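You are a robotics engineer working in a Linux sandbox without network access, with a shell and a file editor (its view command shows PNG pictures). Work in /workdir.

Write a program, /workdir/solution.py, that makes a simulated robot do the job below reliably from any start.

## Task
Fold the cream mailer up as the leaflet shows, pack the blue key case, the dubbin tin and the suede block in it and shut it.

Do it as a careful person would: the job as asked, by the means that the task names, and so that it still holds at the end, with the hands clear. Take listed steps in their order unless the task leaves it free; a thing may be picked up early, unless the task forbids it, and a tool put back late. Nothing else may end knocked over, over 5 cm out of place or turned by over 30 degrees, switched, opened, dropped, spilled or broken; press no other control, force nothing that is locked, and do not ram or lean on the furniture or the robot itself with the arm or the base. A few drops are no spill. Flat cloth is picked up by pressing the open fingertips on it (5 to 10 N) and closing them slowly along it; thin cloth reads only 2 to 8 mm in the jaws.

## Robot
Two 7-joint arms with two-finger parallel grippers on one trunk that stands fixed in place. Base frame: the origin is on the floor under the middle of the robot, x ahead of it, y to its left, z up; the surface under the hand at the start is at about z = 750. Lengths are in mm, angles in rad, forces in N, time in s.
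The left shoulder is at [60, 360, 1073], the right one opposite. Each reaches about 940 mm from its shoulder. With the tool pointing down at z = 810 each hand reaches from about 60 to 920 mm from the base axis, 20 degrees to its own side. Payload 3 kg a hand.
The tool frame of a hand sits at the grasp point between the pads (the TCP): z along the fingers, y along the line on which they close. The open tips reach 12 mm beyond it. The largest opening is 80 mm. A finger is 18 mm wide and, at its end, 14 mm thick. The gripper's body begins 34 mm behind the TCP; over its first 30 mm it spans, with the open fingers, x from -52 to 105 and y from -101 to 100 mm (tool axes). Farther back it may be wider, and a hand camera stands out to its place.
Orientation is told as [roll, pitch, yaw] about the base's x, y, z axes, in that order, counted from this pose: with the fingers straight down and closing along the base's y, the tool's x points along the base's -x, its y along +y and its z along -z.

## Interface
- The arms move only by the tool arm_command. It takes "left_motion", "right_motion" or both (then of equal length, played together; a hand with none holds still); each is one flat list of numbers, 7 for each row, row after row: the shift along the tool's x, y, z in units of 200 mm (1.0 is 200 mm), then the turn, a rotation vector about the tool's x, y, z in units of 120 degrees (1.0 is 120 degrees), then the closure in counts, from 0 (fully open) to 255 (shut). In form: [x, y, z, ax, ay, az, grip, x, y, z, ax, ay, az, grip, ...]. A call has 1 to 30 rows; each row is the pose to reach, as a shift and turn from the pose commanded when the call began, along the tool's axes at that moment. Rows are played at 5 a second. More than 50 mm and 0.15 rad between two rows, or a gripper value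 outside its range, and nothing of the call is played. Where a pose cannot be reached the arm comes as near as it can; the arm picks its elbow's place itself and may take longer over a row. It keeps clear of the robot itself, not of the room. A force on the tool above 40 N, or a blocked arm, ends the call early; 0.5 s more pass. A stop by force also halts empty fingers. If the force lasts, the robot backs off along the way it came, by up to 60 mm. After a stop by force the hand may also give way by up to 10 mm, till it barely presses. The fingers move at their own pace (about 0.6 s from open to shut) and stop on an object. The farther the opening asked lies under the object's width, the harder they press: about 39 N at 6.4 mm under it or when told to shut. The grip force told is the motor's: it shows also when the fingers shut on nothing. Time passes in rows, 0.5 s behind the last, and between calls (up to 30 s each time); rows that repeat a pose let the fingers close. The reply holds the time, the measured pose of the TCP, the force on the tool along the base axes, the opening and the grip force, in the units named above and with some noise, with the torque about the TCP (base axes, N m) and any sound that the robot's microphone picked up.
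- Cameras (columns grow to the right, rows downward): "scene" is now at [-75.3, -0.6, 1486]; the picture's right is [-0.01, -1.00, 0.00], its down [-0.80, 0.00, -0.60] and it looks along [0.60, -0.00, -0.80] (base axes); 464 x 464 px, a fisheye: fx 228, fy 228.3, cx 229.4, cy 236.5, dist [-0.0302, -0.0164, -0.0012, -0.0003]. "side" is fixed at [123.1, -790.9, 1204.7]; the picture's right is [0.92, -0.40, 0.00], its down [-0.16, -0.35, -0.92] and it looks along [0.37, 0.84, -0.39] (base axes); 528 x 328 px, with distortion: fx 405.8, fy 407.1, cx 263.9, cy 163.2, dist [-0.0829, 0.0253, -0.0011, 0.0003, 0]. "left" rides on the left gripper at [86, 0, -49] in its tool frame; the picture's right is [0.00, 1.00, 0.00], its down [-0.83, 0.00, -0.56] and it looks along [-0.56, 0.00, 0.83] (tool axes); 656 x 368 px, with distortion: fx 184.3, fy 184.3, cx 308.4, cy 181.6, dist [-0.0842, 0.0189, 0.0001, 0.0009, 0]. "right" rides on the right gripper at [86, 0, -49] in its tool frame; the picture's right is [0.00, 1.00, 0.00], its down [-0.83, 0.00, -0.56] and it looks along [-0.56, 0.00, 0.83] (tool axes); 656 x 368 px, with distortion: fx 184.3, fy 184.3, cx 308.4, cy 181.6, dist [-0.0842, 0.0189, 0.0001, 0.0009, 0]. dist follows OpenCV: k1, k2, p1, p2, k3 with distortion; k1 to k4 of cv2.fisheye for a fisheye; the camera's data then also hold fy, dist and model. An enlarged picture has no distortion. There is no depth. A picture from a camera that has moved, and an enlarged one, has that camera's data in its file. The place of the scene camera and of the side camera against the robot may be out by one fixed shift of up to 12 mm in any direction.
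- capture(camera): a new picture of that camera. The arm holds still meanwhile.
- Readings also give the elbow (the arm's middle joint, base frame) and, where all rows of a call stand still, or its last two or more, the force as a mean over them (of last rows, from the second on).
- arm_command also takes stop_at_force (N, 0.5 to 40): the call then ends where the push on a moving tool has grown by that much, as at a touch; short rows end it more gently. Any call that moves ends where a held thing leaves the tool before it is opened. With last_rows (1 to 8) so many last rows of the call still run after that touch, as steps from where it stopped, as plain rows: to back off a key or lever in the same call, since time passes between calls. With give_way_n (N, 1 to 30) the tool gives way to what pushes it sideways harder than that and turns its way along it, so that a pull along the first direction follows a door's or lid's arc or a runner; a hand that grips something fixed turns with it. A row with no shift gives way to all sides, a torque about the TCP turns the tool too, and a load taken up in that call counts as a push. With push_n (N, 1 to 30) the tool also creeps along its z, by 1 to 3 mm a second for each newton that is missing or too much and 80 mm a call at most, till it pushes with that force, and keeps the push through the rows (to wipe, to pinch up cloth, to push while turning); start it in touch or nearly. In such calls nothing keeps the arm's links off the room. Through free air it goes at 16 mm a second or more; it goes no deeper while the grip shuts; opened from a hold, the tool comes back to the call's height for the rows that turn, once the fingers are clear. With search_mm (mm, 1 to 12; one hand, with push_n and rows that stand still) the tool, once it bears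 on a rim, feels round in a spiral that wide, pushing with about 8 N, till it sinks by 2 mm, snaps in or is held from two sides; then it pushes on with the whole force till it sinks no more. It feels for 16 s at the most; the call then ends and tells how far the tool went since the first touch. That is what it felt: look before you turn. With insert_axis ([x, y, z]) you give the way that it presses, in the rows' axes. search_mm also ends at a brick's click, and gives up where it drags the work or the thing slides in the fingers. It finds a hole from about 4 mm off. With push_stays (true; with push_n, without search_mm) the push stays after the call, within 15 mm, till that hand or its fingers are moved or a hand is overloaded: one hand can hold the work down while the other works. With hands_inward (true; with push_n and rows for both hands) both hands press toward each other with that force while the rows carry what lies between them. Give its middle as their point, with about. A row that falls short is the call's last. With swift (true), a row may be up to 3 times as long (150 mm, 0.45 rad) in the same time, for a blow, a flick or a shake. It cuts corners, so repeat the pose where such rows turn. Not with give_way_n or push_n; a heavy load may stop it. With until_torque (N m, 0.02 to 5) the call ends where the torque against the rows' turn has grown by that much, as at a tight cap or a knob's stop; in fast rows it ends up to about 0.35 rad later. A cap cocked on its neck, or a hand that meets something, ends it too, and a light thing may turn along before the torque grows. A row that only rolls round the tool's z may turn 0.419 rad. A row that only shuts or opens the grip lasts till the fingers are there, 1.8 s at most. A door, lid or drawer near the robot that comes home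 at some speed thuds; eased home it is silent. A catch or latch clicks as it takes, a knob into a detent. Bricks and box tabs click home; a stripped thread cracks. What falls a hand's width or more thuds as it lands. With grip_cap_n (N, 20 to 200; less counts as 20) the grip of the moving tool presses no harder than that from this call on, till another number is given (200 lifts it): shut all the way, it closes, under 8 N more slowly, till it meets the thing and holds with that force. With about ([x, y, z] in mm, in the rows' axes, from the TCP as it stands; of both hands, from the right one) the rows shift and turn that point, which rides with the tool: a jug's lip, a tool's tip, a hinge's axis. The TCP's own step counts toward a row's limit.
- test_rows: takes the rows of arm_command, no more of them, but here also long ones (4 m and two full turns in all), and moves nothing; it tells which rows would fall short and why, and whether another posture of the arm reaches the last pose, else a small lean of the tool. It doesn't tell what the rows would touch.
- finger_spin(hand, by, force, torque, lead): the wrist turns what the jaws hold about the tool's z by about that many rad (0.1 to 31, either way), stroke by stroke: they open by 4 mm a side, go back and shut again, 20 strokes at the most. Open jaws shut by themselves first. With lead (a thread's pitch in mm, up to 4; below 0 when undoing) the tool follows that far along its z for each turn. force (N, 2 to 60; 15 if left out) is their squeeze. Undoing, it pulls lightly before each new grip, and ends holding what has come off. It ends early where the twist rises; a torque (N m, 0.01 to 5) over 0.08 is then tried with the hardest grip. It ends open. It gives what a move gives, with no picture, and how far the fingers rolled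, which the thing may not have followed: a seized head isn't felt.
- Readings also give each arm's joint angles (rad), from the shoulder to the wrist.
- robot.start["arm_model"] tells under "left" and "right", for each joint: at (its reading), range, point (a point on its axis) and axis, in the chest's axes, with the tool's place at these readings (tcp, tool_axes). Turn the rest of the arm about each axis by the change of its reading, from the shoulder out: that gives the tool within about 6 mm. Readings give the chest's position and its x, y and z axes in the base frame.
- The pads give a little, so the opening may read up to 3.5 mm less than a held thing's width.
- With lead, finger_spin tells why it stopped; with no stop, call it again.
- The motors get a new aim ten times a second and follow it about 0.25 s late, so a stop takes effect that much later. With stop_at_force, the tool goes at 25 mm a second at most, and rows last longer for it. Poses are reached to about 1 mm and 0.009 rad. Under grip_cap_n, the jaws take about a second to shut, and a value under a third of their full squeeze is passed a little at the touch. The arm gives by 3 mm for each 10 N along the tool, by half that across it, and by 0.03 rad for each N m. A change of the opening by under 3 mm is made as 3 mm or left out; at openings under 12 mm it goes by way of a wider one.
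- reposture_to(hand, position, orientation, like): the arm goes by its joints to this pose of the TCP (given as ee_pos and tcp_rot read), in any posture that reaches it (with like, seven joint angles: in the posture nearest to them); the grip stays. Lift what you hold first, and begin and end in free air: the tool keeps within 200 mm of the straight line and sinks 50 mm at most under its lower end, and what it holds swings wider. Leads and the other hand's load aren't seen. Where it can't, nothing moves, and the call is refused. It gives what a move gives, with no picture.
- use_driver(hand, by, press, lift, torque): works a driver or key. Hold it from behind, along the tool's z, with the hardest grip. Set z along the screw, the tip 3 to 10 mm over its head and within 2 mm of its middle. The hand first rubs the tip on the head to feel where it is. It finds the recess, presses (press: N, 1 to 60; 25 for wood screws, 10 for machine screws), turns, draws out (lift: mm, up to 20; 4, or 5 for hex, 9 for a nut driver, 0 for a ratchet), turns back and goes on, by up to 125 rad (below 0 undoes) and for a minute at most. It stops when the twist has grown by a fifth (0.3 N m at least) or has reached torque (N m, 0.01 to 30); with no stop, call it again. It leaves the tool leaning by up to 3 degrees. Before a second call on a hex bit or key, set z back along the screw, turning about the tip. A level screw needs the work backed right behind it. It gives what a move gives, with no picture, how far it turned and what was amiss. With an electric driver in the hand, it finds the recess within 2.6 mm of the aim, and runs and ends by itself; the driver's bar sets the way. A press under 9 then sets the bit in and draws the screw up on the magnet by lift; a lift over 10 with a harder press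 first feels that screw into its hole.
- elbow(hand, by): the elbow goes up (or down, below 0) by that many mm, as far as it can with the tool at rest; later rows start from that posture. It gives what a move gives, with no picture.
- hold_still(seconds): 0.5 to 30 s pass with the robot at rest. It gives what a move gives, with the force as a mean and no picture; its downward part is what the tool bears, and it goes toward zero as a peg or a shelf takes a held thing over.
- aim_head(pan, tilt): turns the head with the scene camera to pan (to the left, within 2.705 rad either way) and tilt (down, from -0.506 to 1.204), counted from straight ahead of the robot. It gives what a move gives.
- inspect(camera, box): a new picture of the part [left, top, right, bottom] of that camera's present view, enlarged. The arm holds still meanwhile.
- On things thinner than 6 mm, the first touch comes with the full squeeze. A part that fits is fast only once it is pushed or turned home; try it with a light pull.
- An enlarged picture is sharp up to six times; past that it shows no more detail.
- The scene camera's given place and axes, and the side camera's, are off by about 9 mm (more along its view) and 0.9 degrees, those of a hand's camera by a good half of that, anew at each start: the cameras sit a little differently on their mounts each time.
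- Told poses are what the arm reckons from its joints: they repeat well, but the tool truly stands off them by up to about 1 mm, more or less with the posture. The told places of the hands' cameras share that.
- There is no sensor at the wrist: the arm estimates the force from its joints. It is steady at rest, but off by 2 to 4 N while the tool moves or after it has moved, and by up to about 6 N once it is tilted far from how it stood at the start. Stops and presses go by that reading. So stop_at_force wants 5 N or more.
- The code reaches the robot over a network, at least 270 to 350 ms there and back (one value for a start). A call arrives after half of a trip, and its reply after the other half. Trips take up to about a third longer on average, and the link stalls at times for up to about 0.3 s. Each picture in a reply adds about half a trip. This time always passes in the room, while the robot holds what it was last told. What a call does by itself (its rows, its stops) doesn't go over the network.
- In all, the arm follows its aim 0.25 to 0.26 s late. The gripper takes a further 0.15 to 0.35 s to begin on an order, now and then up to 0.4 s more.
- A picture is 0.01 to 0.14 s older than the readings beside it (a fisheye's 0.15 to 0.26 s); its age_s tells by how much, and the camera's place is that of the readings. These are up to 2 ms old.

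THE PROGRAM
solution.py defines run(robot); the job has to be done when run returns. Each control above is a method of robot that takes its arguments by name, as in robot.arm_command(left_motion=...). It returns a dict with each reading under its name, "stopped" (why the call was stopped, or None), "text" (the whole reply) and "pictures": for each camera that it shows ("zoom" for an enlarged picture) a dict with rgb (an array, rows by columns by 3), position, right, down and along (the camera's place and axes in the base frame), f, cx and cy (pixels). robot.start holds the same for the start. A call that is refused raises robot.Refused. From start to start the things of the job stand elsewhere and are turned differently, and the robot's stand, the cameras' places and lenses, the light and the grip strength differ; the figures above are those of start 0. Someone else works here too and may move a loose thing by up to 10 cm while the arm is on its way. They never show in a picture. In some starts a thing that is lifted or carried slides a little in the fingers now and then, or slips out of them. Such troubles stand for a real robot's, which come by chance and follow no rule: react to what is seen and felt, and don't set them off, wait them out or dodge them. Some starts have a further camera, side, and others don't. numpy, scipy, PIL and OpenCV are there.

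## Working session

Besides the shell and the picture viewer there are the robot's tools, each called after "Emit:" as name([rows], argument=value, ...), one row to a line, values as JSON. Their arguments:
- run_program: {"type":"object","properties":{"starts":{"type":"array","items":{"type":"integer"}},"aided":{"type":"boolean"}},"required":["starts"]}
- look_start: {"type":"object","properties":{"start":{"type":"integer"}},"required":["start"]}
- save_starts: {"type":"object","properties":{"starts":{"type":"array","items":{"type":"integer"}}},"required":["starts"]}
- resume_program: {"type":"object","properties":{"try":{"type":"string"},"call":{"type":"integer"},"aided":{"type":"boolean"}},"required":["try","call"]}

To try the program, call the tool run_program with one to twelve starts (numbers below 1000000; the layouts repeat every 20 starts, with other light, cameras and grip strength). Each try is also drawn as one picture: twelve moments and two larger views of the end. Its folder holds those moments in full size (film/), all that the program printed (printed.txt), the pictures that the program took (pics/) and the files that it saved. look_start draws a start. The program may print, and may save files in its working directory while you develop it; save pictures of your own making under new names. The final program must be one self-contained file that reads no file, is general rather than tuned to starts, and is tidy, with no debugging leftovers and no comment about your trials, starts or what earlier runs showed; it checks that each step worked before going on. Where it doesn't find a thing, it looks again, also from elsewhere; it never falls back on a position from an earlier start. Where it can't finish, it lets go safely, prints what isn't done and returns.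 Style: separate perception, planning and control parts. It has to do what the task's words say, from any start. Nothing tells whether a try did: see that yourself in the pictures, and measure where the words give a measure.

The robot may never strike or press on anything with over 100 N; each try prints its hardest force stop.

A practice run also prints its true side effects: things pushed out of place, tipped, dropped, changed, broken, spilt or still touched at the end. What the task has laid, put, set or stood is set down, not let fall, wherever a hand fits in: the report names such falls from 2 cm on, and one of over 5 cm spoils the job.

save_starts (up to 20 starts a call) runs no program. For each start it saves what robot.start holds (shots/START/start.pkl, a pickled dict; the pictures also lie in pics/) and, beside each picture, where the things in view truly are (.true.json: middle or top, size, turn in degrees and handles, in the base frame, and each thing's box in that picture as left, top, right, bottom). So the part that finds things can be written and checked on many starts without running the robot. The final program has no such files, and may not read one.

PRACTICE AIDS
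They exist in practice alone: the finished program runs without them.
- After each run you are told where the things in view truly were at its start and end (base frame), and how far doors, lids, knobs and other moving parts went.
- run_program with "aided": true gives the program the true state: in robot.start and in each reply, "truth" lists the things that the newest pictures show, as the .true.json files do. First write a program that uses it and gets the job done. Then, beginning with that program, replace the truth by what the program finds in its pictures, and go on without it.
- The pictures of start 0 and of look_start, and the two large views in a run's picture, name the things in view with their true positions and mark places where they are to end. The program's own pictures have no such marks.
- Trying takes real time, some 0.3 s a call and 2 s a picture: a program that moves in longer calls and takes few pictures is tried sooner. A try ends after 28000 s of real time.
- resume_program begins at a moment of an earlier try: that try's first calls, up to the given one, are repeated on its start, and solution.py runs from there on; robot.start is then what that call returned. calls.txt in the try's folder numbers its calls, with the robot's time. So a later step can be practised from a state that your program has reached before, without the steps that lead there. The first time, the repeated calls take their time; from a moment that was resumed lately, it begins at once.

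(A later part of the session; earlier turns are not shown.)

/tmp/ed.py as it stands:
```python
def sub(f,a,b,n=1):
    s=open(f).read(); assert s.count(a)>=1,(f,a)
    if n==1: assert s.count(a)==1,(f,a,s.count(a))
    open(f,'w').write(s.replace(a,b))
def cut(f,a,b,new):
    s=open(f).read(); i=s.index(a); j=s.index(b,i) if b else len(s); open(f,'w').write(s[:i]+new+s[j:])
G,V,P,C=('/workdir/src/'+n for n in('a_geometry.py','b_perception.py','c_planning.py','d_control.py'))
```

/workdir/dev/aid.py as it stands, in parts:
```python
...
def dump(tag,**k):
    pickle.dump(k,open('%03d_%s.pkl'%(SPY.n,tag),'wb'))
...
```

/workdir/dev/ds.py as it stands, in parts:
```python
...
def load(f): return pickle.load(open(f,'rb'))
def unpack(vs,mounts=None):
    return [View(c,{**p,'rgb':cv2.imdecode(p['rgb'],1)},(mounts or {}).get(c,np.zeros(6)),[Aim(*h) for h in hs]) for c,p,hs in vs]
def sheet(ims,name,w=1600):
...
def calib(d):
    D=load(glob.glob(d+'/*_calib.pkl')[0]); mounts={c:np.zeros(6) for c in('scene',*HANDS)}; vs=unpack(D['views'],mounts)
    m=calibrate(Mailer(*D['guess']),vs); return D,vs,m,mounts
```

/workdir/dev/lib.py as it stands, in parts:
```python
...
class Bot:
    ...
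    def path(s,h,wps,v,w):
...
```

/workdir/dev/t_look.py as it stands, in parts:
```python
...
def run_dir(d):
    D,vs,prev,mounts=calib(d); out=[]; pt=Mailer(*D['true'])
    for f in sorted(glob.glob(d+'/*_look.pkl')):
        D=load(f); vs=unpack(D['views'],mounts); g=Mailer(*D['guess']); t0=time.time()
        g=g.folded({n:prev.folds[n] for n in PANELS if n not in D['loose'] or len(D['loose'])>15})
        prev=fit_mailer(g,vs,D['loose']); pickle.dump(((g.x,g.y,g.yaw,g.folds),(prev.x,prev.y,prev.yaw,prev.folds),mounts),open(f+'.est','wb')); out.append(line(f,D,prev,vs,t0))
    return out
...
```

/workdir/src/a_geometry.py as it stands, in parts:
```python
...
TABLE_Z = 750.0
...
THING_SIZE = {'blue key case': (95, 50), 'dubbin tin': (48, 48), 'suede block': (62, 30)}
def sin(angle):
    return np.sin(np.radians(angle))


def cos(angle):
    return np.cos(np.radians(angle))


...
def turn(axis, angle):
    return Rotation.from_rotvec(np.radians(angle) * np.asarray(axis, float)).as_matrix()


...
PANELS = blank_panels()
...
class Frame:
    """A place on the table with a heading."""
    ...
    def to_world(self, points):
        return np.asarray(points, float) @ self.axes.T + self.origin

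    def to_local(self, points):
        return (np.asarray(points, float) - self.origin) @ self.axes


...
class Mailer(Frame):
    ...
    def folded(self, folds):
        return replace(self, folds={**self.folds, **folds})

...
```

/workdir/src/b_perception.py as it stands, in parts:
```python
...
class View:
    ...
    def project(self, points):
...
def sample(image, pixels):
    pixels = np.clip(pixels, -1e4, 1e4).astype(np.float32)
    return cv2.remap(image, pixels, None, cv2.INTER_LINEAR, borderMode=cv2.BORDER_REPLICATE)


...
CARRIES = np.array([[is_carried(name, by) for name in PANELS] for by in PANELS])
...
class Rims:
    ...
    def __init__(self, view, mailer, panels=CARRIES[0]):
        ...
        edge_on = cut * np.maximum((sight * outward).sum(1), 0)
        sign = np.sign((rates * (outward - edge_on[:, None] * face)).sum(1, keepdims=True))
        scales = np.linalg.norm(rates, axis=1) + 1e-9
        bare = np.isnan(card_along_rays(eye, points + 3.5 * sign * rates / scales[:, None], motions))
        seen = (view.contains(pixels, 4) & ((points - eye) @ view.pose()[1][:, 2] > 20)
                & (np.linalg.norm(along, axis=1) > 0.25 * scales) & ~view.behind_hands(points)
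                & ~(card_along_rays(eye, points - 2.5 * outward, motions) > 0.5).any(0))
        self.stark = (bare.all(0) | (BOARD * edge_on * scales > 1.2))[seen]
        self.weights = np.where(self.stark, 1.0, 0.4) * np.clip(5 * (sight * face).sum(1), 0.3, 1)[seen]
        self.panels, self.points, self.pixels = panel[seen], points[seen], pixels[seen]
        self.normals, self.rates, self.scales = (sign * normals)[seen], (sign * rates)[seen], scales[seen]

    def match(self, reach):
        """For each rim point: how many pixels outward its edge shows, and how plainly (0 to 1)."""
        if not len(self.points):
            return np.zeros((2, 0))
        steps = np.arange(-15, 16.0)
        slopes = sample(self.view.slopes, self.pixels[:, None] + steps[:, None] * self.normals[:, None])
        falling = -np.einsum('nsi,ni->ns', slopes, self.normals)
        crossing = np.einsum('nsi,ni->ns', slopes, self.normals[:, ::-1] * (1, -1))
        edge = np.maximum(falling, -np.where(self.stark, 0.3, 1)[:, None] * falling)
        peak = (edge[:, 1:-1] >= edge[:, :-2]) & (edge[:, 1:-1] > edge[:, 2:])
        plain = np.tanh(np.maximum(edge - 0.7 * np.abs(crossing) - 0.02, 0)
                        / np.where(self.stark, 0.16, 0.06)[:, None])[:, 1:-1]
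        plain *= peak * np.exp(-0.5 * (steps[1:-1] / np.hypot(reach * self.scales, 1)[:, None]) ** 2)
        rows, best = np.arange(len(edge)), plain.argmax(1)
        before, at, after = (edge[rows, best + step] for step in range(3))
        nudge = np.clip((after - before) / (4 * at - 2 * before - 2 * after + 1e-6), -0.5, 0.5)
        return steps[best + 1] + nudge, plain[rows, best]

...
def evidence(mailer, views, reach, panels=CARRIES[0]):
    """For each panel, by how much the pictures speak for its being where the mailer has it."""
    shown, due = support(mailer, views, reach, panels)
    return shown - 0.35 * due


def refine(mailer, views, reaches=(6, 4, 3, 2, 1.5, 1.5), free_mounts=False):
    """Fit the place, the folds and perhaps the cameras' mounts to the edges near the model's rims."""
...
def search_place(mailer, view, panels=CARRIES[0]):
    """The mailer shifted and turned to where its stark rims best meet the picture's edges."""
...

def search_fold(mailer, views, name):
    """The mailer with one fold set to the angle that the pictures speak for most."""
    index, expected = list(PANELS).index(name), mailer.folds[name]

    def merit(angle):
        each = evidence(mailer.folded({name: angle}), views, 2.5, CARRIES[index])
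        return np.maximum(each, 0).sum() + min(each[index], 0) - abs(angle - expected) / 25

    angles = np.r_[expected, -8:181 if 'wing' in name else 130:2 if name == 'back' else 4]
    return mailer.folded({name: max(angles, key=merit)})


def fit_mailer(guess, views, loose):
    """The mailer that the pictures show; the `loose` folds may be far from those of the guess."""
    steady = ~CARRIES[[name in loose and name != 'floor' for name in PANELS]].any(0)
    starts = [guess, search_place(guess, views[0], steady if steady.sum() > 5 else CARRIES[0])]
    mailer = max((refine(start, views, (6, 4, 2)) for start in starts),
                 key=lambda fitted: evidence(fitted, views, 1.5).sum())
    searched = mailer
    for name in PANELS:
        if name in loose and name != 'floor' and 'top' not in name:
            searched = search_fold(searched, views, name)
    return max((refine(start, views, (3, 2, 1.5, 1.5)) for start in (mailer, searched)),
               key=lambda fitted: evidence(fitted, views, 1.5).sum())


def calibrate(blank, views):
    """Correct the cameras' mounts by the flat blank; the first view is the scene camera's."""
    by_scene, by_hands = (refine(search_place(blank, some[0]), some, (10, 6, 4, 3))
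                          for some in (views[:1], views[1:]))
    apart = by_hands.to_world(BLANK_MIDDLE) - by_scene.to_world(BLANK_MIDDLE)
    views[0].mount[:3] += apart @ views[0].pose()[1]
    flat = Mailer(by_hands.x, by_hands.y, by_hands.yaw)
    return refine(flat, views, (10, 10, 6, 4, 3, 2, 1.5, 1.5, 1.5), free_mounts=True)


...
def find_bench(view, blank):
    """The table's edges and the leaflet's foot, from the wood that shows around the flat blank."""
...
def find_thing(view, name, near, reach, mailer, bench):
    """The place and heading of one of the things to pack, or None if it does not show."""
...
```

View /workdir/pics/a.png

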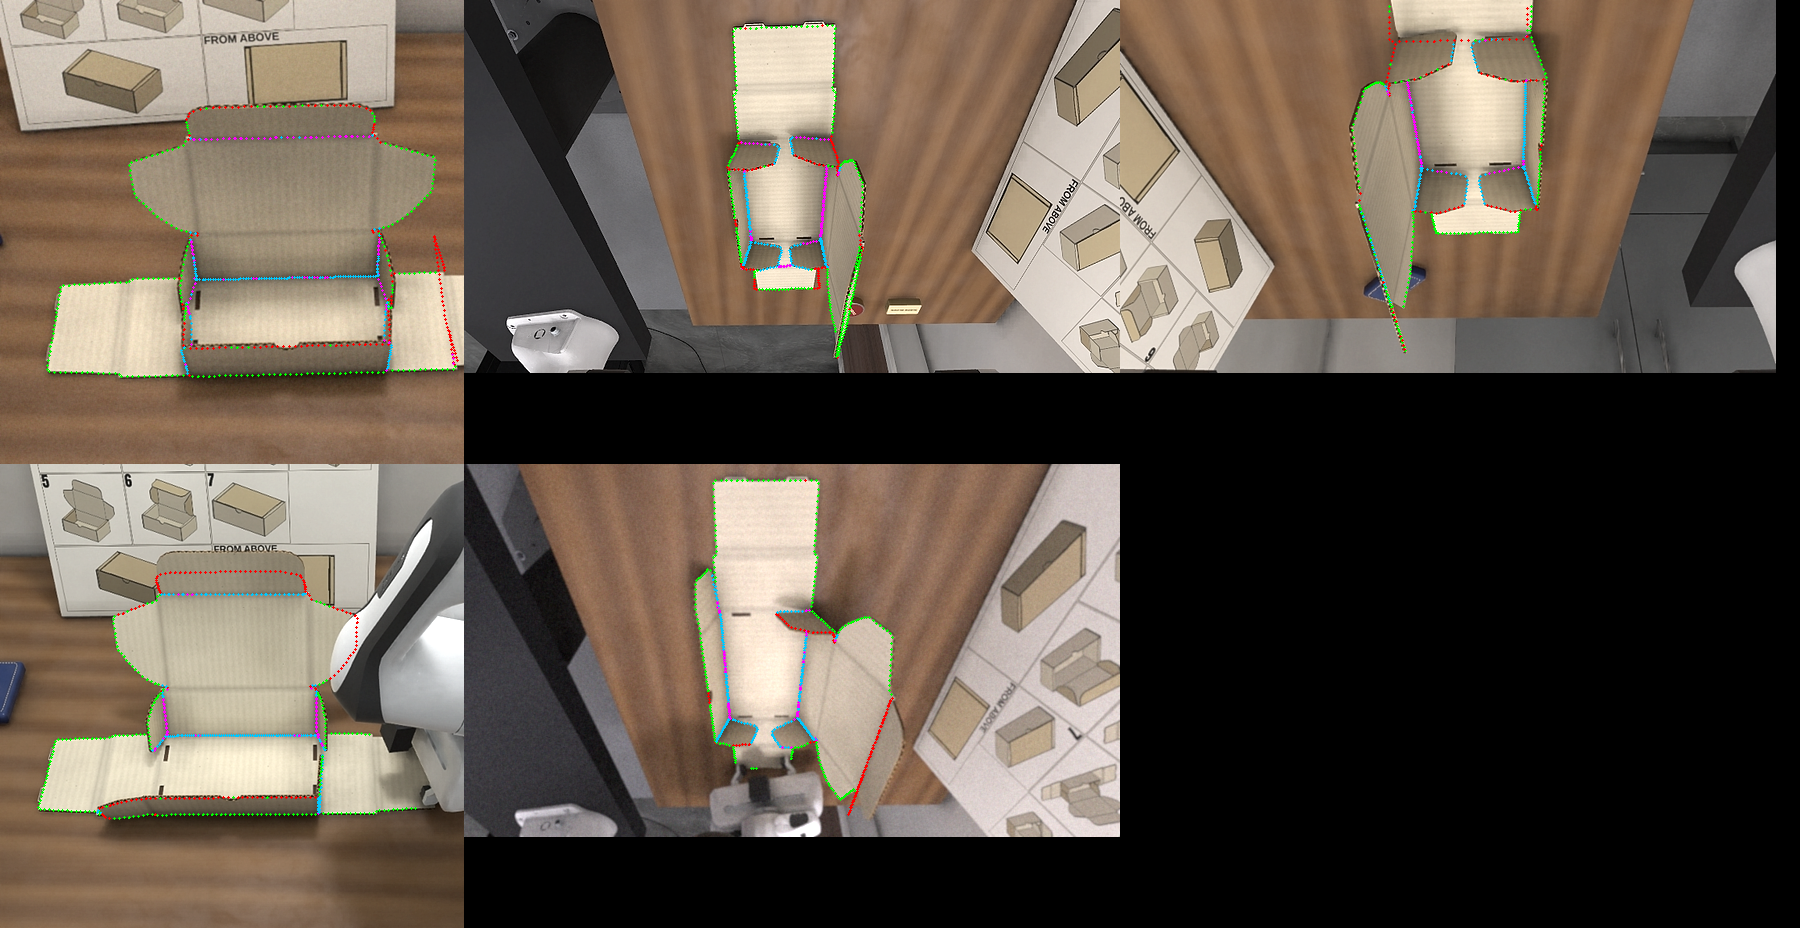

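```bash
cd /workdir; python3 - <<'E'
exec(open('/tmp/ed.py').read())
sub(V,"""        self.weights = np.where(self.stark, 1.0, 0.4)""","""        self.paler = self.stark & (points[seen, 2] < TABLE_Z + 100)
        self.weights = np.where(self.stark, 1.0, 0.4)""")
sub(V,"-np.where(self.stark, 0.3, 1)[:, None] * falling","-np.where(self.paler, 0.3, 1)[:, None] * falling")
cut(V,"def search_fold","def calibrate",'''def search_fold(mailer, views, name):
    """The mailer with one fold set to the angle that the pictures speak for most."""
    names = [name, name.replace('top', 'inner')]
    index, expected = list(PANELS).index(name), np.mean([mailer.folds[each] for each in names])

    def merit(angle):
        each = evidence(mailer.folded(dict.fromkeys(names, angle)), views, 2.5, CARRIES[index])
        return np.maximum(each, 0).sum() + min(each[index], 0) - abs(angle - expected) / 25

    widest = 181 if 'wing' in name else 96 if 'top' in name else 130
    angles = np.r_[expected, -8:widest:2 if name == 'back' or 'top' in name else 4]
    return mailer.folded(dict.fromkeys(names, max(angles, key=merit)))


def fit_mailer(guess, views, loose):
    """The mailer that the pictures show; the `loose` folds may be far from those of the guess."""
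    def best(starts, reaches):
        return max((refine(start, views, reaches) for start in starts),
                   key=lambda fitted: evidence(fitted, views, 1.5).sum())

    kept = {name: guess.folds[name] for name in PANELS if name not in (*loose, 'front', 'back', 'lid')}
    steady = ~CARRIES[[name in loose for name in PANELS]].any(0)
    found = search_place(guess, views[0], steady if steady.sum() > 5 else CARRIES[0])
    mailer = searched = best([guess, found], (6, 4, 2)).folded(kept)
    for name in PANELS:
        if name in loose and 'inner' not in name:
            searched = search_fold(searched, views, name)
    return best([mailer, searched], (3, 2, 1.5, 1.5)).folded(kept)


''')
sub('dev/t_look.py',"""        prev=fit_mailer(g,vs,D['loose']);""","""        D['loose']=[n for n in D['loose'] if n!='floor' and not(n=='tuck' and 'back' in D['loose'])]
        if os.environ.get('ALL'): D['loose']=[n for n in PANELS if n!='floor' and not(' ' in n and 'wing' not in n and D['true'][3][n.split()[0]+' inner']>80)]
        prev=fit_mailer(g,vs,D['loose']);""")
E
export OMP_NUM_THREADS=1 OPENBLAS_NUM_THREADS=1; time python3 dev/t_look.py 1.5 048_start 045_start29 | grep -v -E '\] sup0\.[0-9]+ ([rl][bfT](8|9)[0-9][+-][0-9]+ )+[0-9]+s'
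```

```text
29 116 [ 0.3 -0.4  0. ] sup0.65 lf-6+6 rf-6+6 2s
29 121 [-0.4 -0.4  0.4] sup0.73 lf-6+6 2s
29 129 [-0.3 -0.7  0.3] sup0.74 lf-6+6 1s
29 137 [-0.1 -0.7  0.1] sup0.74 lf-6+6 2s
29 149 [ 0.7 -0.5 -0.2] sup0.56 T24-3 lb-4+5 lf-6+6 rf-6+6 5s
29 155 [ 0.6 -0.2 -0.1] sup0.58 T24-3 lb-4+5 lf-6+6 rf-6+6 1s
29 161 [ 0.3 -0.1 -0.1] sup0.62 T24-3 lb-4+5 lf-6+6 rf-6+6 2s
29 166 [ 0.  -0.2 -0.2] sup0.55 T24-3 lb-4+5 lf-6+6 3s
29 177 [ 0.1 -0.9 -0.2] sup0.56 T24-3 lb-4+5 lf-6+6 6s
29 186 [ 0.6 -1.2  0. ] sup0.59 T24-3 lb-4+5 lf-6+6 5s
29 361 [ 1.1  0.2 -0.1] sup0.66 T95+26 lW103-18 rT87+5 6s
21 144 [-0.1  1.5 -0.5] sup0.58 T27-7 lb-4+5 rb-4+6 6s
21 151 [ 0.1  2.1 -0.3] sup0.57 T27-7 rb-4+6 2s
21 157 [ 0.2 -0.1 -0.4] sup0.61 T27-7 rb-4+6 3s
21 162 [ 0.9  0.5 -0.1] sup0.62 T27-7 lb-4+5 rb-4+6 2s
21 176 [ 0.5  0.7 -0.2] sup0.60 T27-7 lb-4+5 3s
21 186 [ 0.3  0.9 -0.2] sup0.62 T27-7 lb-4+5 3s
21 203 [ 0.6  1.  -0.4] sup0.62 T27-6 4s
21 213 [ 1.   0.3 -0.1] sup0.62 T27-6 3s
21 219 [ 0.7  0.6 -0.1] sup0.64 T27-6 2s
21 238 [ 0.5  0.1 -0.1] sup0.62 T27-6 5s
21 265 [ 0.6  0.8 -0.7] sup0.61 T27-6 9s
21 299 [ 0.8  0.8 -0.6] sup0.65 T27-6 12s
24 167 [-0.3  0.5  0.1] sup0.55 T25-4 lb-13+13 lf-5+6 rb-13+13 4s
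24 174 [-0.1  0.2  0.2] sup0.55 T25-4 lf-5+6 rb-13+13 rf-5+6 2s
24 180 [-0.4  0.   0. ] sup0.61 T25-4 lf-5+6 rb-13+13 rf-5+6 2s
24 185 [-0.7  0.2  0.2] sup0.57 T25-4 lb-13+13 lf-5+6 rb-13+13 rf-5+6 2s
24 199 [-0.7  0.6  0. ] sup0.61 T25-4 lb-13+13 lf-5+6 3s
24 209 [-0.5  0.4  0.4] sup0.63 T25-4 lb-12+13 lf-5+6 2s
24 403 [-0.3  0.6  0.3] sup0.56 lI90+9 rf89-10 3s
24 417 [-0.7 -0.1  0.3] sup0.60 rW172+8 rb89-10 rf89-10 2s
24 432 [-0.3  0.4  0.4] sup0.66 lI90+9 lW92-27 rW103-30 rf89-10 5s
27 293 [ 0.4 -0.4  0.2] sup0.55 T26-5 lb72+6 lf83+3 7s
27 389 [ 0.4 -0.3  0. ] sup0.46 T25-4 lI64+62 lO42+47 lb84+7 lf85+4 2s
31 332 [0.5 0.8 0. ] sup0.52 T27-7 lb-9+10 rb-9+10 3s
31 339 [0.2 0.7 0.2] sup0.58 T27-7 rb-9+10 1s
31 345 [-0.   0.2  0.2] sup0.59 T27-7 rb-9+10 2s
31 350 [-0.6 -0.4 -0.1] sup0.54 T27-7 lb-9+10 rb-9+10 2s
31 363 [0.4 0.1 0. ] sup0.56 T27-7 lb-9+10 3s
31 373 [ 0.3 -0.2 -0.1] sup0.56 T27-7 lb-9+10 2s
31 401 [-0.4 -0.4 -0.2] sup0.59 T27-7 3s
31 411 [-0.  -0.9  0.2] sup0.60 T27-7 3s
31 417 [ 0.5 -0.1  0.3] sup0.58 T27-7 2s
31 435 [ 0.1 -1.   0.1] sup0.57 T27-7 4s
31 466 [-0.4 -0.5  0.4] sup0.52 T27-7 lb73+6 lf83+5 rT88+11 7s
31 495 [ 0.5 -0.  -0.1] sup0.52 T27-6 lT89+10 7s
31 542 [ 0.5 -0.2  0.1] sup0.56 T24-4 lT89+10 2s
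31 561 [ 0.3 -0.1  0. ] sup0.53 T24-4 lT89+10 3s
31 597 [ 0.4 -0.1  0.4] sup0.51 T60+24 lW100+17 rW103-23 5s
33 154 [0.3 0.3 0.1] sup0.56 T27-7 lb-11+11 rb-11+11 3s
33 161 [0.  0.8 0.4] sup0.59 T27-7 rb-11+11 2s
33 167 [-0.2  0.8  0.4] sup0.60 T27-7 rb-11+11 2s
33 172 [-0.9  0.5  0.2] sup0.59 T27-7 lb-11+11 2s
33 185 [-0.3  0.2  0.2] sup0.61 T27-7 lb-11+11 3s
33 195 [-0.1 -0.   0.1] sup0.62 T27-7 lb-10+11 2s
33 223 [-1.1  0.5  0.2] sup0.63 T27-7 3s
33 233 [-0.9 -0.  -0. ] sup0.63 T27-7 2s
33 239 [-0.3 -0.3 -0.3] sup0.64 T27-7 2s
33 258 [-0.8 -0.1  0.4] sup0.62 T27-6 4s
33 289 [-0.9  0.7  0.4] sup0.59 T27-6 rI0-3 7s
33 307 [-0.6  0.9  0.4] sup0.59 T27-6 4s
33 344 [-1.   0.2  0.6] sup0.57 T27-6 rT90+14 7s
33 372 [-0.8  0.8  0.3] sup0.57 T27-6 rT90+14 7s
33 388 [-0.7  0.2  0.4] sup0.59 T25-4 rT90+14 2s
33 404 [-0.7  0.3  0.3] sup0.60 T24-4 rT90+14 2s
33 420 [-0.7  0.2  0.3] sup0.60 T24-4 rT90+14 2s
33 446 [-0.8  0.2  0.4] sup0.58 T24-4 rT89+14 3s
33 474 [-0.1  0.2  0.1] sup0.70 lW97-32 rT89+15 5s
35 429 [-0.3  0.6 -0.3] sup0.67 lW98-33 lb89-9 rW103-30 6s
331 mean [-0.2, 0.21, -0.02] med abs [0.38, 0.43, 0.18] p95 [1.1, 0.94, 0.45]
B -0.1/0.9 F -0.6/1.5 L -0.2/1.3 T -2.3/6.6 lI 0.0/2.7 lO -0.0/1.2 lT 0.0/1.4 lW -0.2/1.1 lb 0.0/4.7 lf 0.4/2.0 rI 0.0/2.9 rO -0.1/0.9 rT -0.0/5.3 rW -0.1/1.3 rb -0.0/6.0 rf 0.0/1.9
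real	8m56.472s
user	15m12.619s
sys	0m2.766s
```

```bash
cd /workdir; cat > dev/t_thing.py <<'E'
exec(open('/workdir/dev/ds.py').read())
ims=[]; E={}
for d in sorted(sum((glob.glob('/workdir/runs/'+a+'*') for a in sys.argv[1:]),[])):
    if not glob.glob(d+'/*_calib.pkl'): continue
    D,vs,m,mounts=calib(d); ov=unpack(D['overview'],mounts)[0]; bench=find_bench(ov,m)
    for n in THING_SIZE:
        f=find_thing(ov,n,(520,0),620,m,bench); t=D['raw'][n]
        if not f or np.hypot(f.x-t['centre'][0],f.y-t['centre'][1])>8: print(d[-11:],'overview',n,f,t['centre'])
    for fn in sorted(glob.glob(d+'/*_thing.pkl')):
        D=load(fn); v=unpack(D['views'],mounts)[0]; n=D['name']; t=D['raw'][n]; m=Mailer(*D['mailer'])
        if np.abs(m.to_local(t['centre'])[:2]).max()<80: ims.append(v.picture['rgb']); continue
        f=find_thing(v,n,t['centre'],150,m,bench)
        e=f and np.array([*turn(Z,-t['yaw'])[:2,:2]@(f.x-t['centre'][0],f.y-t['centre'][1]),((f.yaw-t['yaw']+90)%180-90)*(n!='dubbin tin')])
        if e is None or np.abs(e).max()>3.5: print(fn[-25:],n,v.camera,e)
        if e is not None: E.setdefault((n,v.camera=='scene'),[]).append(e)
for k,e in E.items(): print(k,len(e),np.median(np.abs(e),0),np.percentile(np.abs(e),95,axis=0))
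sheet(ims[:12],'a.png',1860)
E
export OMP_NUM_THREADS=1 OPENBLAS_NUM_THREADS=1; python3 dev/t_thing.py 048 045 047
```

```text
045_start20 overview dubbin tin Frame(x=np.float64(437.50003814697266), y=np.float64(-263.75), yaw=45.0) [428.0, -261.0, 758.0]
045_start20 overview suede block Frame(x=np.float64(561.0000610351562), y=np.float64(-367.99999237060547), yaw=63.43495178222656) [553.0, -365.0, 758.0]
045_start20/016_thing.pkl dubbin tin scene [ 4.7 -4.2 -0. ]
045_start20/021_thing.pkl dubbin tin right [5.3 0.8 0. ]
045_start20/027_thing.pkl dubbin tin right [ 4.7 -0.9 -0. ]
045_start22 overview blue key case Frame(x=np.float64(461.4198684692383), y=np.float64(375.0532531738281), yaw=35.83765411376953) [455.0, 370.0, 758.0]
045_start22 overview dubbin tin Frame(x=np.float64(641.25), y=np.float64(-182.49996185302734), yaw=45.0) [631.0, -185.0, 758.0]
045_start22/016_thing.pkl dubbin tin scene [ 4.9  2.5 -0. ]
045_start22/035_thing.pkl dubbin tin right [4.6 0.8 0. ]
045_start22/041_thing.pkl dubbin tin right [5.2 1.5 0. ]
045_start23 overview dubbin tin Frame(x=np.float64(500.0), y=np.float64(-147.5), yaw=180.0) [491.0, -146.0, 758.0]
045_start23 overview suede block Frame(x=np.float64(710.2499389648438), y=np.float64(-167.99999237060547), yaw=8.130102157592773) [702.0, -169.0, 758.0]
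045_start24 overview dubbin tin Frame(x=np.float64(722.5), y=np.float64(-251.25), yaw=180.0) [708.0, -251.0, 758.0]
045_start24/016_thing.pkl dubbin tin scene [-6.9  1.3  0. ]
045_start24/020_thing.pkl dubbin tin right [-5.   0.1  0. ]
045_start24/026_thing.pkl dubbin tin right [-4.  -0.5  0. ]
045_start26 overview suede block Frame(x=np.float64(756.5000152587891), y=np.float64(-94.24999237060547), yaw=161.56504821777344) [747.0, -97.0, 758.0]
045_start26/016_thing.pkl dubbin tin scene [-4.9 -0.4  0. ]
045_start26/020_thing.pkl blue key case left [ 3.5 -1.9 -1.4]
045_start26/038_thing.pkl suede block right [-0.5  4.3 -0.4]
045_start29/016_thing.pkl dubbin tin scene [1.5 6.  0. ]
045_start29/035_thing.pkl dubbin tin right [-1.5  4.5 -0. ]
045_start29/294_thing.pkl dubbin tin right [-1.8  4.1 -0. ]
045_start30 overview suede block Frame(x=np.float64(606.4690399169922), y=np.float64(-231.8978500366211), yaw=160.0168914794922) [597.0, -233.0, 758.0]
045_start30/016_thing.pkl dubbin tin scene [-5.4 -1.  -0. ]
045_start30/021_thing.pkl dubbin tin right [-4.5 -0.8 -0. ]
045_start30/046_thing.pkl suede block right [ 8.1 -0.1  0.3]
045_start31 overview dubbin tin Frame(x=np.float64(475.0), y=np.float64(-382.5), yaw=90.0) [462.0, -381.0, 758.0]
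045_start31 overview suede block Frame(x=np.float64(784.0000915527344), y=np.float64(-329.24991607666016), yaw=26.56505012512207) [774.0, -329.0, 758.0]
045_start31/016_thing.pkl dubbin tin scene [ 3.2 -4.4  0. ]
045_start31/029_thing.pkl dubbin tin right [ 5.1 -2.4  0. ]
045_start31/035_thing.pkl dubbin tin right [ 4.4 -2.1 -0. ]
045_start34 overview suede block Frame(x=np.float64(627.4555206298828), y=np.float64(-249.37816619873047), yaw=4.085616588592529) [619.0, -249.0, 758.0]
045_start37 overview dubbin tin Frame(x=np.float64(431.2500762939453), y=np.float64(-267.49996185302734), yaw=45.0) [423.0, -266.0, 758.0]
045_start37/016_thing.pkl dubbin tin scene [ 4.  -2.4 -0. ]
045_start37/020_thing.pkl dubbin tin right [1.7 3.6 0. ]
045_start37/026_thing.pkl dubbin tin right [2.3 3.9 0. ]
045_start37/029_thing.pkl suede block right [-6.4 -0.3 -0.5]
045_start37/035_thing.pkl suede block right [-7.  0.  0.]
045_start38 overview blue key case Frame(x=np.float64(701.3850402832031), y=np.float64(283.31085205078125), yaw=80.53767395019531) [694.0, 280.0, 758.0]
045_start38 overview dubbin tin Frame(x=np.float64(739.375), y=np.float64(-173.12503814697266), yaw=135.0) [724.0, -172.0, 758.0]
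045_start38/016_thing.pkl dubbin tin scene [-1.2 -5.7 -0. ]
045_start38/020_thing.pkl blue key case left [-3.6 -1.7 -0.3]
045_start39 overview dubbin tin Frame(x=np.float64(582.7500915527344), y=np.float64(-250.74996948242188), yaw=153.43495178222656) [569.0, -248.0, 758.0]
045_start39 overview suede block Frame(x=np.float64(748.75), y=np.float64(-215.00003814697266), yaw=45.0) [737.0, -217.0, 758.0]
045_start39/016_thing.pkl dubbin tin scene [-0.9 -3.9 -0. ]
045_start39/029_thing.pkl dubbin tin right [ 2.5 -4.3  0. ]
045_start39/035_thing.pkl dubbin tin right [ 2.5 -4.3 -0. ]
048_start21 overview blue key case Frame(x=np.float64(541.7408752441406), y=np.float64(227.78099060058594), yaw=169.9920196533203) [533.0, 226.0, 758.0]
048_start21 overview dubbin tin Frame(x=np.float64(636.2500762939453), y=np.float64(-310.0), yaw=135.0) [626.0, -308.0, 758.0]
048_start21 overview suede block Frame(x=np.float64(721.25), y=np.float64(-278.75), yaw=33.690067291259766) [712.0, -278.0, 758.0]
048_start21/014_thing.pkl blue key case scene [ 3.6 -0.4 -0.5]
048_start21/016_thing.pkl dubbin tin scene [-0.9 -5.2  0. ]
048_start21/022_thing.pkl blue key case left [ 3.8 -0.1  0. ]
048_start21/028_thing.pkl blue key case left [4. 0. 0.]
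048_start24 overview dubbin tin Frame(x=np.float64(721.5383911132812), y=np.float64(-250.1923370361328), yaw=146.3099365234375) [708.0, -251.0, 758.0]
048_start24/016_thing.pkl dubbin tin scene [-6.8  1.8  0. ]
048_start24/022_thing.pkl dubbin tin right [-5.   0.1  0. ]
048_start24/028_thing.pkl dubbin tin right [-4.2 -0.8 -0. ]
048_start24/323_thing.pkl blue key case left [-3.8  1.4  1.2]
048_start24/339_thing.pkl dubbin tin right [-3.9 -1.  -0. ]
048_start24/356_thing.pkl dubbin tin right [-7.5  2.   0. ]
048_start24/358_thing.pkl dubbin tin right [-5.3  0.2  0. ]
048_start25 overview blue key case Frame(x=np.float64(651.37939453125), y=np.float64(334.69825744628906), yaw=68.19859313964844) [642.0, 331.0, 758.0]
048_start25 overview dubbin tin Frame(x=np.float64(435.0000762939453), y=np.float64(-273.74996185302734), yaw=45.0) [427.0, -273.0, 758.0]
048_start25 overview suede block Frame(x=np.float64(641.1617279052734), y=np.float64(-259.14703369140625), yaw=167.47119140625) [632.0, -260.0, 758.0]
048_start25/032_thing.pkl blue key case left [-1.8 -5.2 -0.7]
048_start25/043_thing.pkl dubbin tin right [1.8 4.7 0. ]
048_start25/049_thing.pkl dubbin tin right [1.2 4.1 0. ]
048_start25/054_thing.pkl suede block right None
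048_start27 overview blue key case Frame(x=np.float64(650.4999542236328), y=np.float64(185.25009155273438), yaw=71.56504821777344) [643.0, 181.0, 758.0]
048_start27 overview dubbin tin Frame(x=np.float64(652.5000762939453), y=np.float64(-301.249942779541), yaw=135.0) [640.0, -297.0, 758.0]
048_start27 overview suede block Frame(x=np.float64(532.0689392089844), y=np.float64(-262.3276138305664), yaw=158.19859313964844) [524.0, -262.0, 758.0]
048_start27/016_thing.pkl dubbin tin scene [-2.9  5.9  0. ]
048_start27/022_thing.pkl blue key case left [-3.6 -1.3 -0.6]
048_start28 overview blue key case Frame(x=np.float64(478.8963317871094), y=np.float64(365.6829833984375), yaw=167.90524291992188) [472.0, 361.0, 758.0]
048_start28/022_thing.pkl blue key case left [-3.6 -0.  -0.6]
048_start28/028_thing.pkl blue key case left [-3.6  0.1 -0.8]
048_start28/033_thing.pkl dubbin tin right [ 1.7  3.7 -0. ]
048_start28/039_thing.pkl dubbin tin right [1.1 4.  0. ]
048_start29/016_thing.pkl dubbin tin scene [1.5 6.  0. ]
048_start29/033_thing.pkl dubbin tin right [-1.7  3.6  0. ]
048_start31 overview dubbin tin Frame(x=np.float64(473.75), y=np.float64(-385.0), yaw=90.0) [462.0, -381.0, 758.0]
048_start31 overview suede block Frame(x=np.float64(784.0000915527344), y=np.float64(-329.2499351501465), yaw=26.56505012512207) [774.0, -329.0, 758.0]
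048_start31/016_thing.pkl dubbin tin scene [ 3.8 -4.8  0. ]
048_start31/033_thing.pkl dubbin tin right [ 5.2 -1.9  0. ]
048_start31/039_thing.pkl dubbin tin right [ 4.6 -2.1 -0. ]
048_start31/059_thing.pkl suede block right [-4.3  0.3  0.3]
048_start31/516_thing.pkl dubbin tin right [ 4.6 -2.1 -0. ]
048_start32 overview blue key case Frame(x=np.float64(558.0374145507812), y=np.float64(301.21620178222656), yaw=2.726311206817627) [549.0, 298.0, 758.0]
048_start32 overview dubbin tin Frame(x=np.float64(500.0), y=np.float64(-301.25), yaw=90.0) [489.0, -299.0, 758.0]
048_start32/016_thing.pkl dubbin tin scene [-5.3  2.2 -0. ]
048_start33 overview dubbin tin Frame(x=np.float64(644.375), y=np.float64(-183.12496185302734), yaw=45.0) [629.0, -183.0, 758.0]
048_start33 overview suede block Frame(x=np.float64(481.8353271484375), y=np.float64(-152.26829528808594), yaw=167.90524291992188) [474.0, -154.0, 758.0]
048_start33/016_thing.pkl dubbin tin scene [-3.  -6.3 -0. ]
048_start33/018_thing.pkl suede block scene [-5.3 -0.7  0.7]
048_start33/022_thing.pkl dubbin tin right [-2.7 -4.8  0. ]
048_start33/028_thing.pkl dubbin tin right [-3.  -4.6  0. ]
048_start33/394_thing.pkl dubbin tin right [-2.6 -4.5 -0. ]
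048_start34 overview blue key case Frame(x=np.float64(594.375), y=np.float64(338.125), yaw=71.56505584716797) [587.0, 334.0, 758.0]
048_start34 overview dubbin tin None [401.0, -285.0, 758.0]
048_start34/021_thing.pkl blue key case left [-3.5 -2.7 -0.6]
048_start35 overview blue key case Frame(x=np.float64(571.875), y=np.float64(363.125), yaw=135.0) [565.0, 358.0, 758.0]
048_start35 overview suede block Frame(x=np.float64(674.5000457763672), y=np.float64(-278.49998474121094), yaw=18.434947967529297) [666.0, -278.0, 758.0]
048_start35/016_thing.pkl dubbin tin scene [4.1 2.4 0. ]
048_start35/033_thing.pkl dubbin tin right [5.  0.2 0. ]
048_start35/039_thing.pkl dubbin tin right [-0.6 10.   0. ]
048_start35/358_thing.pkl dubbin tin right [ 0. 11.  0.]
048_start36 overview blue key case Frame(x=np.float64(776.5000915527344), y=np.float64(332.9999542236328), yaw=18.434947967529297) [768.0, 326.0, 758.0]
048_start36 overview dubbin tin Frame(x=np.float64(497.449951171875), y=np.float64(-255.3499984741211), yaw=81.8698959350586) [486.0, -256.0, 758.0]
048_start36 overview suede block Frame(x=np.float64(563.9316558837891), y=np.float64(-247.13176727294922), yaw=75.0685806274414) [556.0, -249.0, 758.0]
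048_start36/016_thing.pkl dubbin tin scene [ 5.8  0.7 -0. ]
048_start36/022_thing.pkl dubbin tin right [ 4.1  1.7 -0. ]
048_start36/028_thing.pkl dubbin tin right [ 4.2  1.4 -0. ]
048_start36/033_thing.pkl suede block right [ 3.5 -0.4  0.5]
048_start36/039_thing.pkl suede block right [5. 0. 0.]
('blue key case', True) 24 [0.7 1.  0.3] [2.9 1.9 0.7]
('dubbin tin', True) 24 [3.2 2.8 0. ] [6.7 6.  0. ]
('suede block', True) 24 [0.7 0.7 0.3] [2.2 1.8 2.2]
('dubbin tin', False) 53 [2.5 2.1 0. ] [5.2 4.8 0. ]
('blue key case', False) 41 [2.9 1.  0.2] [3.8 2.8 1.2]
('suede block', False) 45 [2.5 0.5 0. ] [6.1 2.1 0.9]
```

```bash
cd /workdir; python3 - <<'E'
exec(open('/workdir/dev/ds.py').read())
ims=[]
def crop(fn,r=75,k=None):
    D=load('/workdir/runs/'+fn); f=os.path.dirname('/workdir/runs/'+fn)
    mounts=load(f+'/mounts.pkl') if os.path.exists(f+'/mounts.pkl') else calib(f)[3]
    v=unpack(D['views'],mounts)[0]; t=D['raw'][D['name']]; c=np.array(t['centre'],float)
    p=v.project(c+[(x,y,0) for x in(-r,r) for y in(-r,r)]); m=v.project(c); h=np.abs(p-m).max()*.9
    A=np.array([[150/h,0,150-m[0]*150/h],[0,150/h,150-m[1]*150/h]]); im=cv2.warpAffine(v.picture['rgb'],A,(300,300),flags=cv2.INTER_CUBIC)
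    l,w=THING_SIZE[D['name']]; fr=Frame(*c[:2],t['yaw']); pts=[(24*cos(a),24*sin(a),17) for a in range(0,360,30)] if l==w else [(x*l/2,y*w/2,17) for x in(-1,1) for y in(-1,1)]
    for q in v.project(fr.to_world(pts)+(0,0,c[2]-758))@A[:,:2].T+A[:,2]: cv2.circle(im,tuple(q.round().astype(int)),1,(0,255,0),-1)
    return im
for fn in ['048_start35/039','048_start24/022','048_start24/016','048_start25/054','045_start30/046','045_start37/029','048_start21/028','048_start25/032','048_start21/014','048_start33/018','048_start24/356','048_start34/021']: ims.append(crop(fn+'_thing.pkl'))
for fn in sorted(glob.glob('/workdir/runs/048_start[23][43]/*_thing.pkl')):
    D=load(fn); m=Mailer(*D['mailer']); t=D['raw'][D['name']]
    if np.abs(m.to_local(t['centre'])[:2]).max()<80: ims.append(crop(fn[14:],110))
sheet(ims,'a.png',1800)
E
```

```text
(no output)
```

View /workdir/pics/a.png

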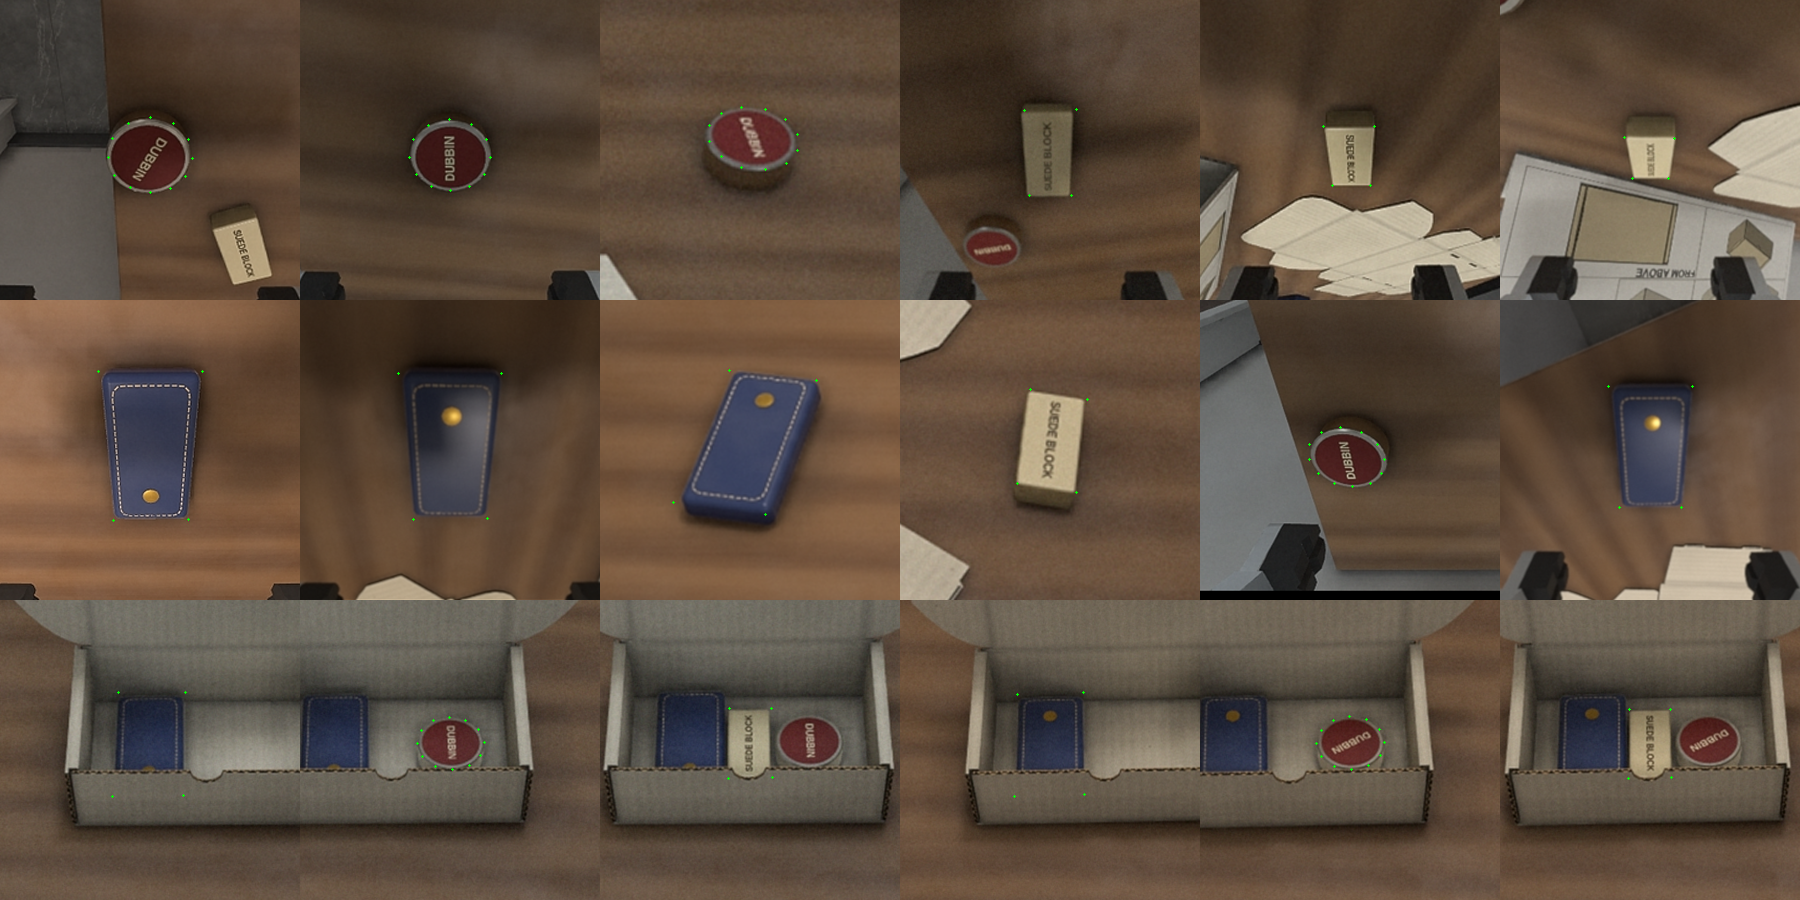

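```bash
cd /workdir; cat > dev/mk_things.py <<'E'
exec(open('/workdir/dev/ds.py').read())
out=[]
for d in sorted(sum((glob.glob('/workdir/runs/'+a+'*') for a in sys.argv[1:]),[])):
    if not glob.glob(d+'/*_calib.pkl'): continue
    D,vs,m,mounts=calib(d); pickle.dump(mounts,open(d+'/mounts.pkl','wb')); ov=unpack(D['overview'],mounts)[0]; b=find_bench(ov,m); b=(b.front,b.right,b.left,b.foot)
    for n in THING_SIZE: out.append((d[-11:]+'/ov',n,D['overview'],mounts,D['raw'][n],(m.x,m.y,m.yaw),b))
    for fn in sorted(glob.glob(d+'/*_thing.pkl')):
        D=load(fn); out.append((fn[-25:-10],D['name'],D['views'],mounts,D['raw'][D['name']],D['mailer'],b))
pickle.dump(out,open('/workdir/dev/things.pkl','wb')); print(len(out))
E
export OMP_NUM_THREADS=1 OPENBLAS_NUM_THREADS=1; python3 dev/mk_things.py 045 048; python3 - <<'E'
exec(open('/workdir/dev/ds.py').read())
np.set_printoptions(precision=2)
S={}
for tag,n,vs,mounts,t,m,b in load('/workdir/dev/things.pkl'):
    v=unpack(vs,mounts)[0]; m=Mailer(*m); inbox=np.abs(m.to_local(t['centre'])[:2]).max()<80; l,w=THING_SIZE[n]; fr=Frame(*t['centre'][:2],t['yaw'])
    k=.3 if l==w else .42; P=fr.to_world([(x*l*k,y*w*k,17) for x in np.linspace(-1,1,9) for y in np.linspace(-1,1,7)])
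    if inbox: P=P[m.to_local(P)[:,1]>-12]; Q=m.to_world([(x,56,z) for x in range(-70,71,10) for z in(25,35,45,55)])
    else: Q=fr.to_world([(75*cos(a),75*sin(a),0) for a in range(0,360,10)])
    f=lambda P: np.median(sample(v.channels,v.project(P)[None])[0],0)
    S.setdefault((n,bool(inbox),tag[-2:]=='ov'),[]).append(f(P)-f(Q))
for k,x in sorted(S.items()): print(k,len(x),*np.percentile(x,(0,5,50,95,100),axis=0).T)
E
```

```text
302
('blue key case', False, False) 65 [-0.41 -0.4  -0.34 -0.28 -0.27] [-0.68 -0.66 -0.57 -0.43 -0.41] [-0.33 -0.29 -0.18  0.06  0.15]
('blue key case', False, True) 24 [-0.35 -0.34 -0.31 -0.28 -0.28] [-0.61 -0.61 -0.57 -0.52 -0.51] [-0.26 -0.23 -0.19 -0.12 -0.11]
('blue key case', True, False) 6 [-0.19 -0.19 -0.18 -0.17 -0.17] [-0.51 -0.5  -0.49 -0.48 -0.47] [-0.65 -0.65 -0.61 -0.57 -0.56]
('dubbin tin', False, False) 77 [0.39 0.41 0.53 0.62 0.64] [-0.22 -0.21 -0.18 -0.15 -0.1 ] [-0.66 -0.63 -0.44 -0.2  -0.12]
('dubbin tin', False, True) 24 [0.13 0.16 0.24 0.27 0.28] [-0.17 -0.17 -0.15 -0.14 -0.13] [-0.13 -0.1  -0.05  0.13  0.16]
('dubbin tin', True, False) 6 [0.64 0.64 0.65 0.66 0.66] [-0.08 -0.08 -0.08 -0.06 -0.05] [-0.38 -0.38 -0.33 -0.29 -0.28]
('suede block', False, False) 70 [-0.22 -0.19 -0.17 -0.15 -0.13] [-0.09 -0.08 -0.05 -0.02 -0.01] [0.33 0.4  0.66 0.77 0.91]
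('suede block', False, True) 24 [-0.19 -0.19 -0.17 -0.14 -0.14] [-0.1  -0.09 -0.06 -0.03 -0.02] [0.54 0.56 0.62 0.65 0.66]
('suede block', True, False) 6 [0.01 0.01 0.01 0.02 0.02] [0.08 0.08 0.09 0.1  0.1 ] [0.48 0.48 0.54 0.55 0.55]
```

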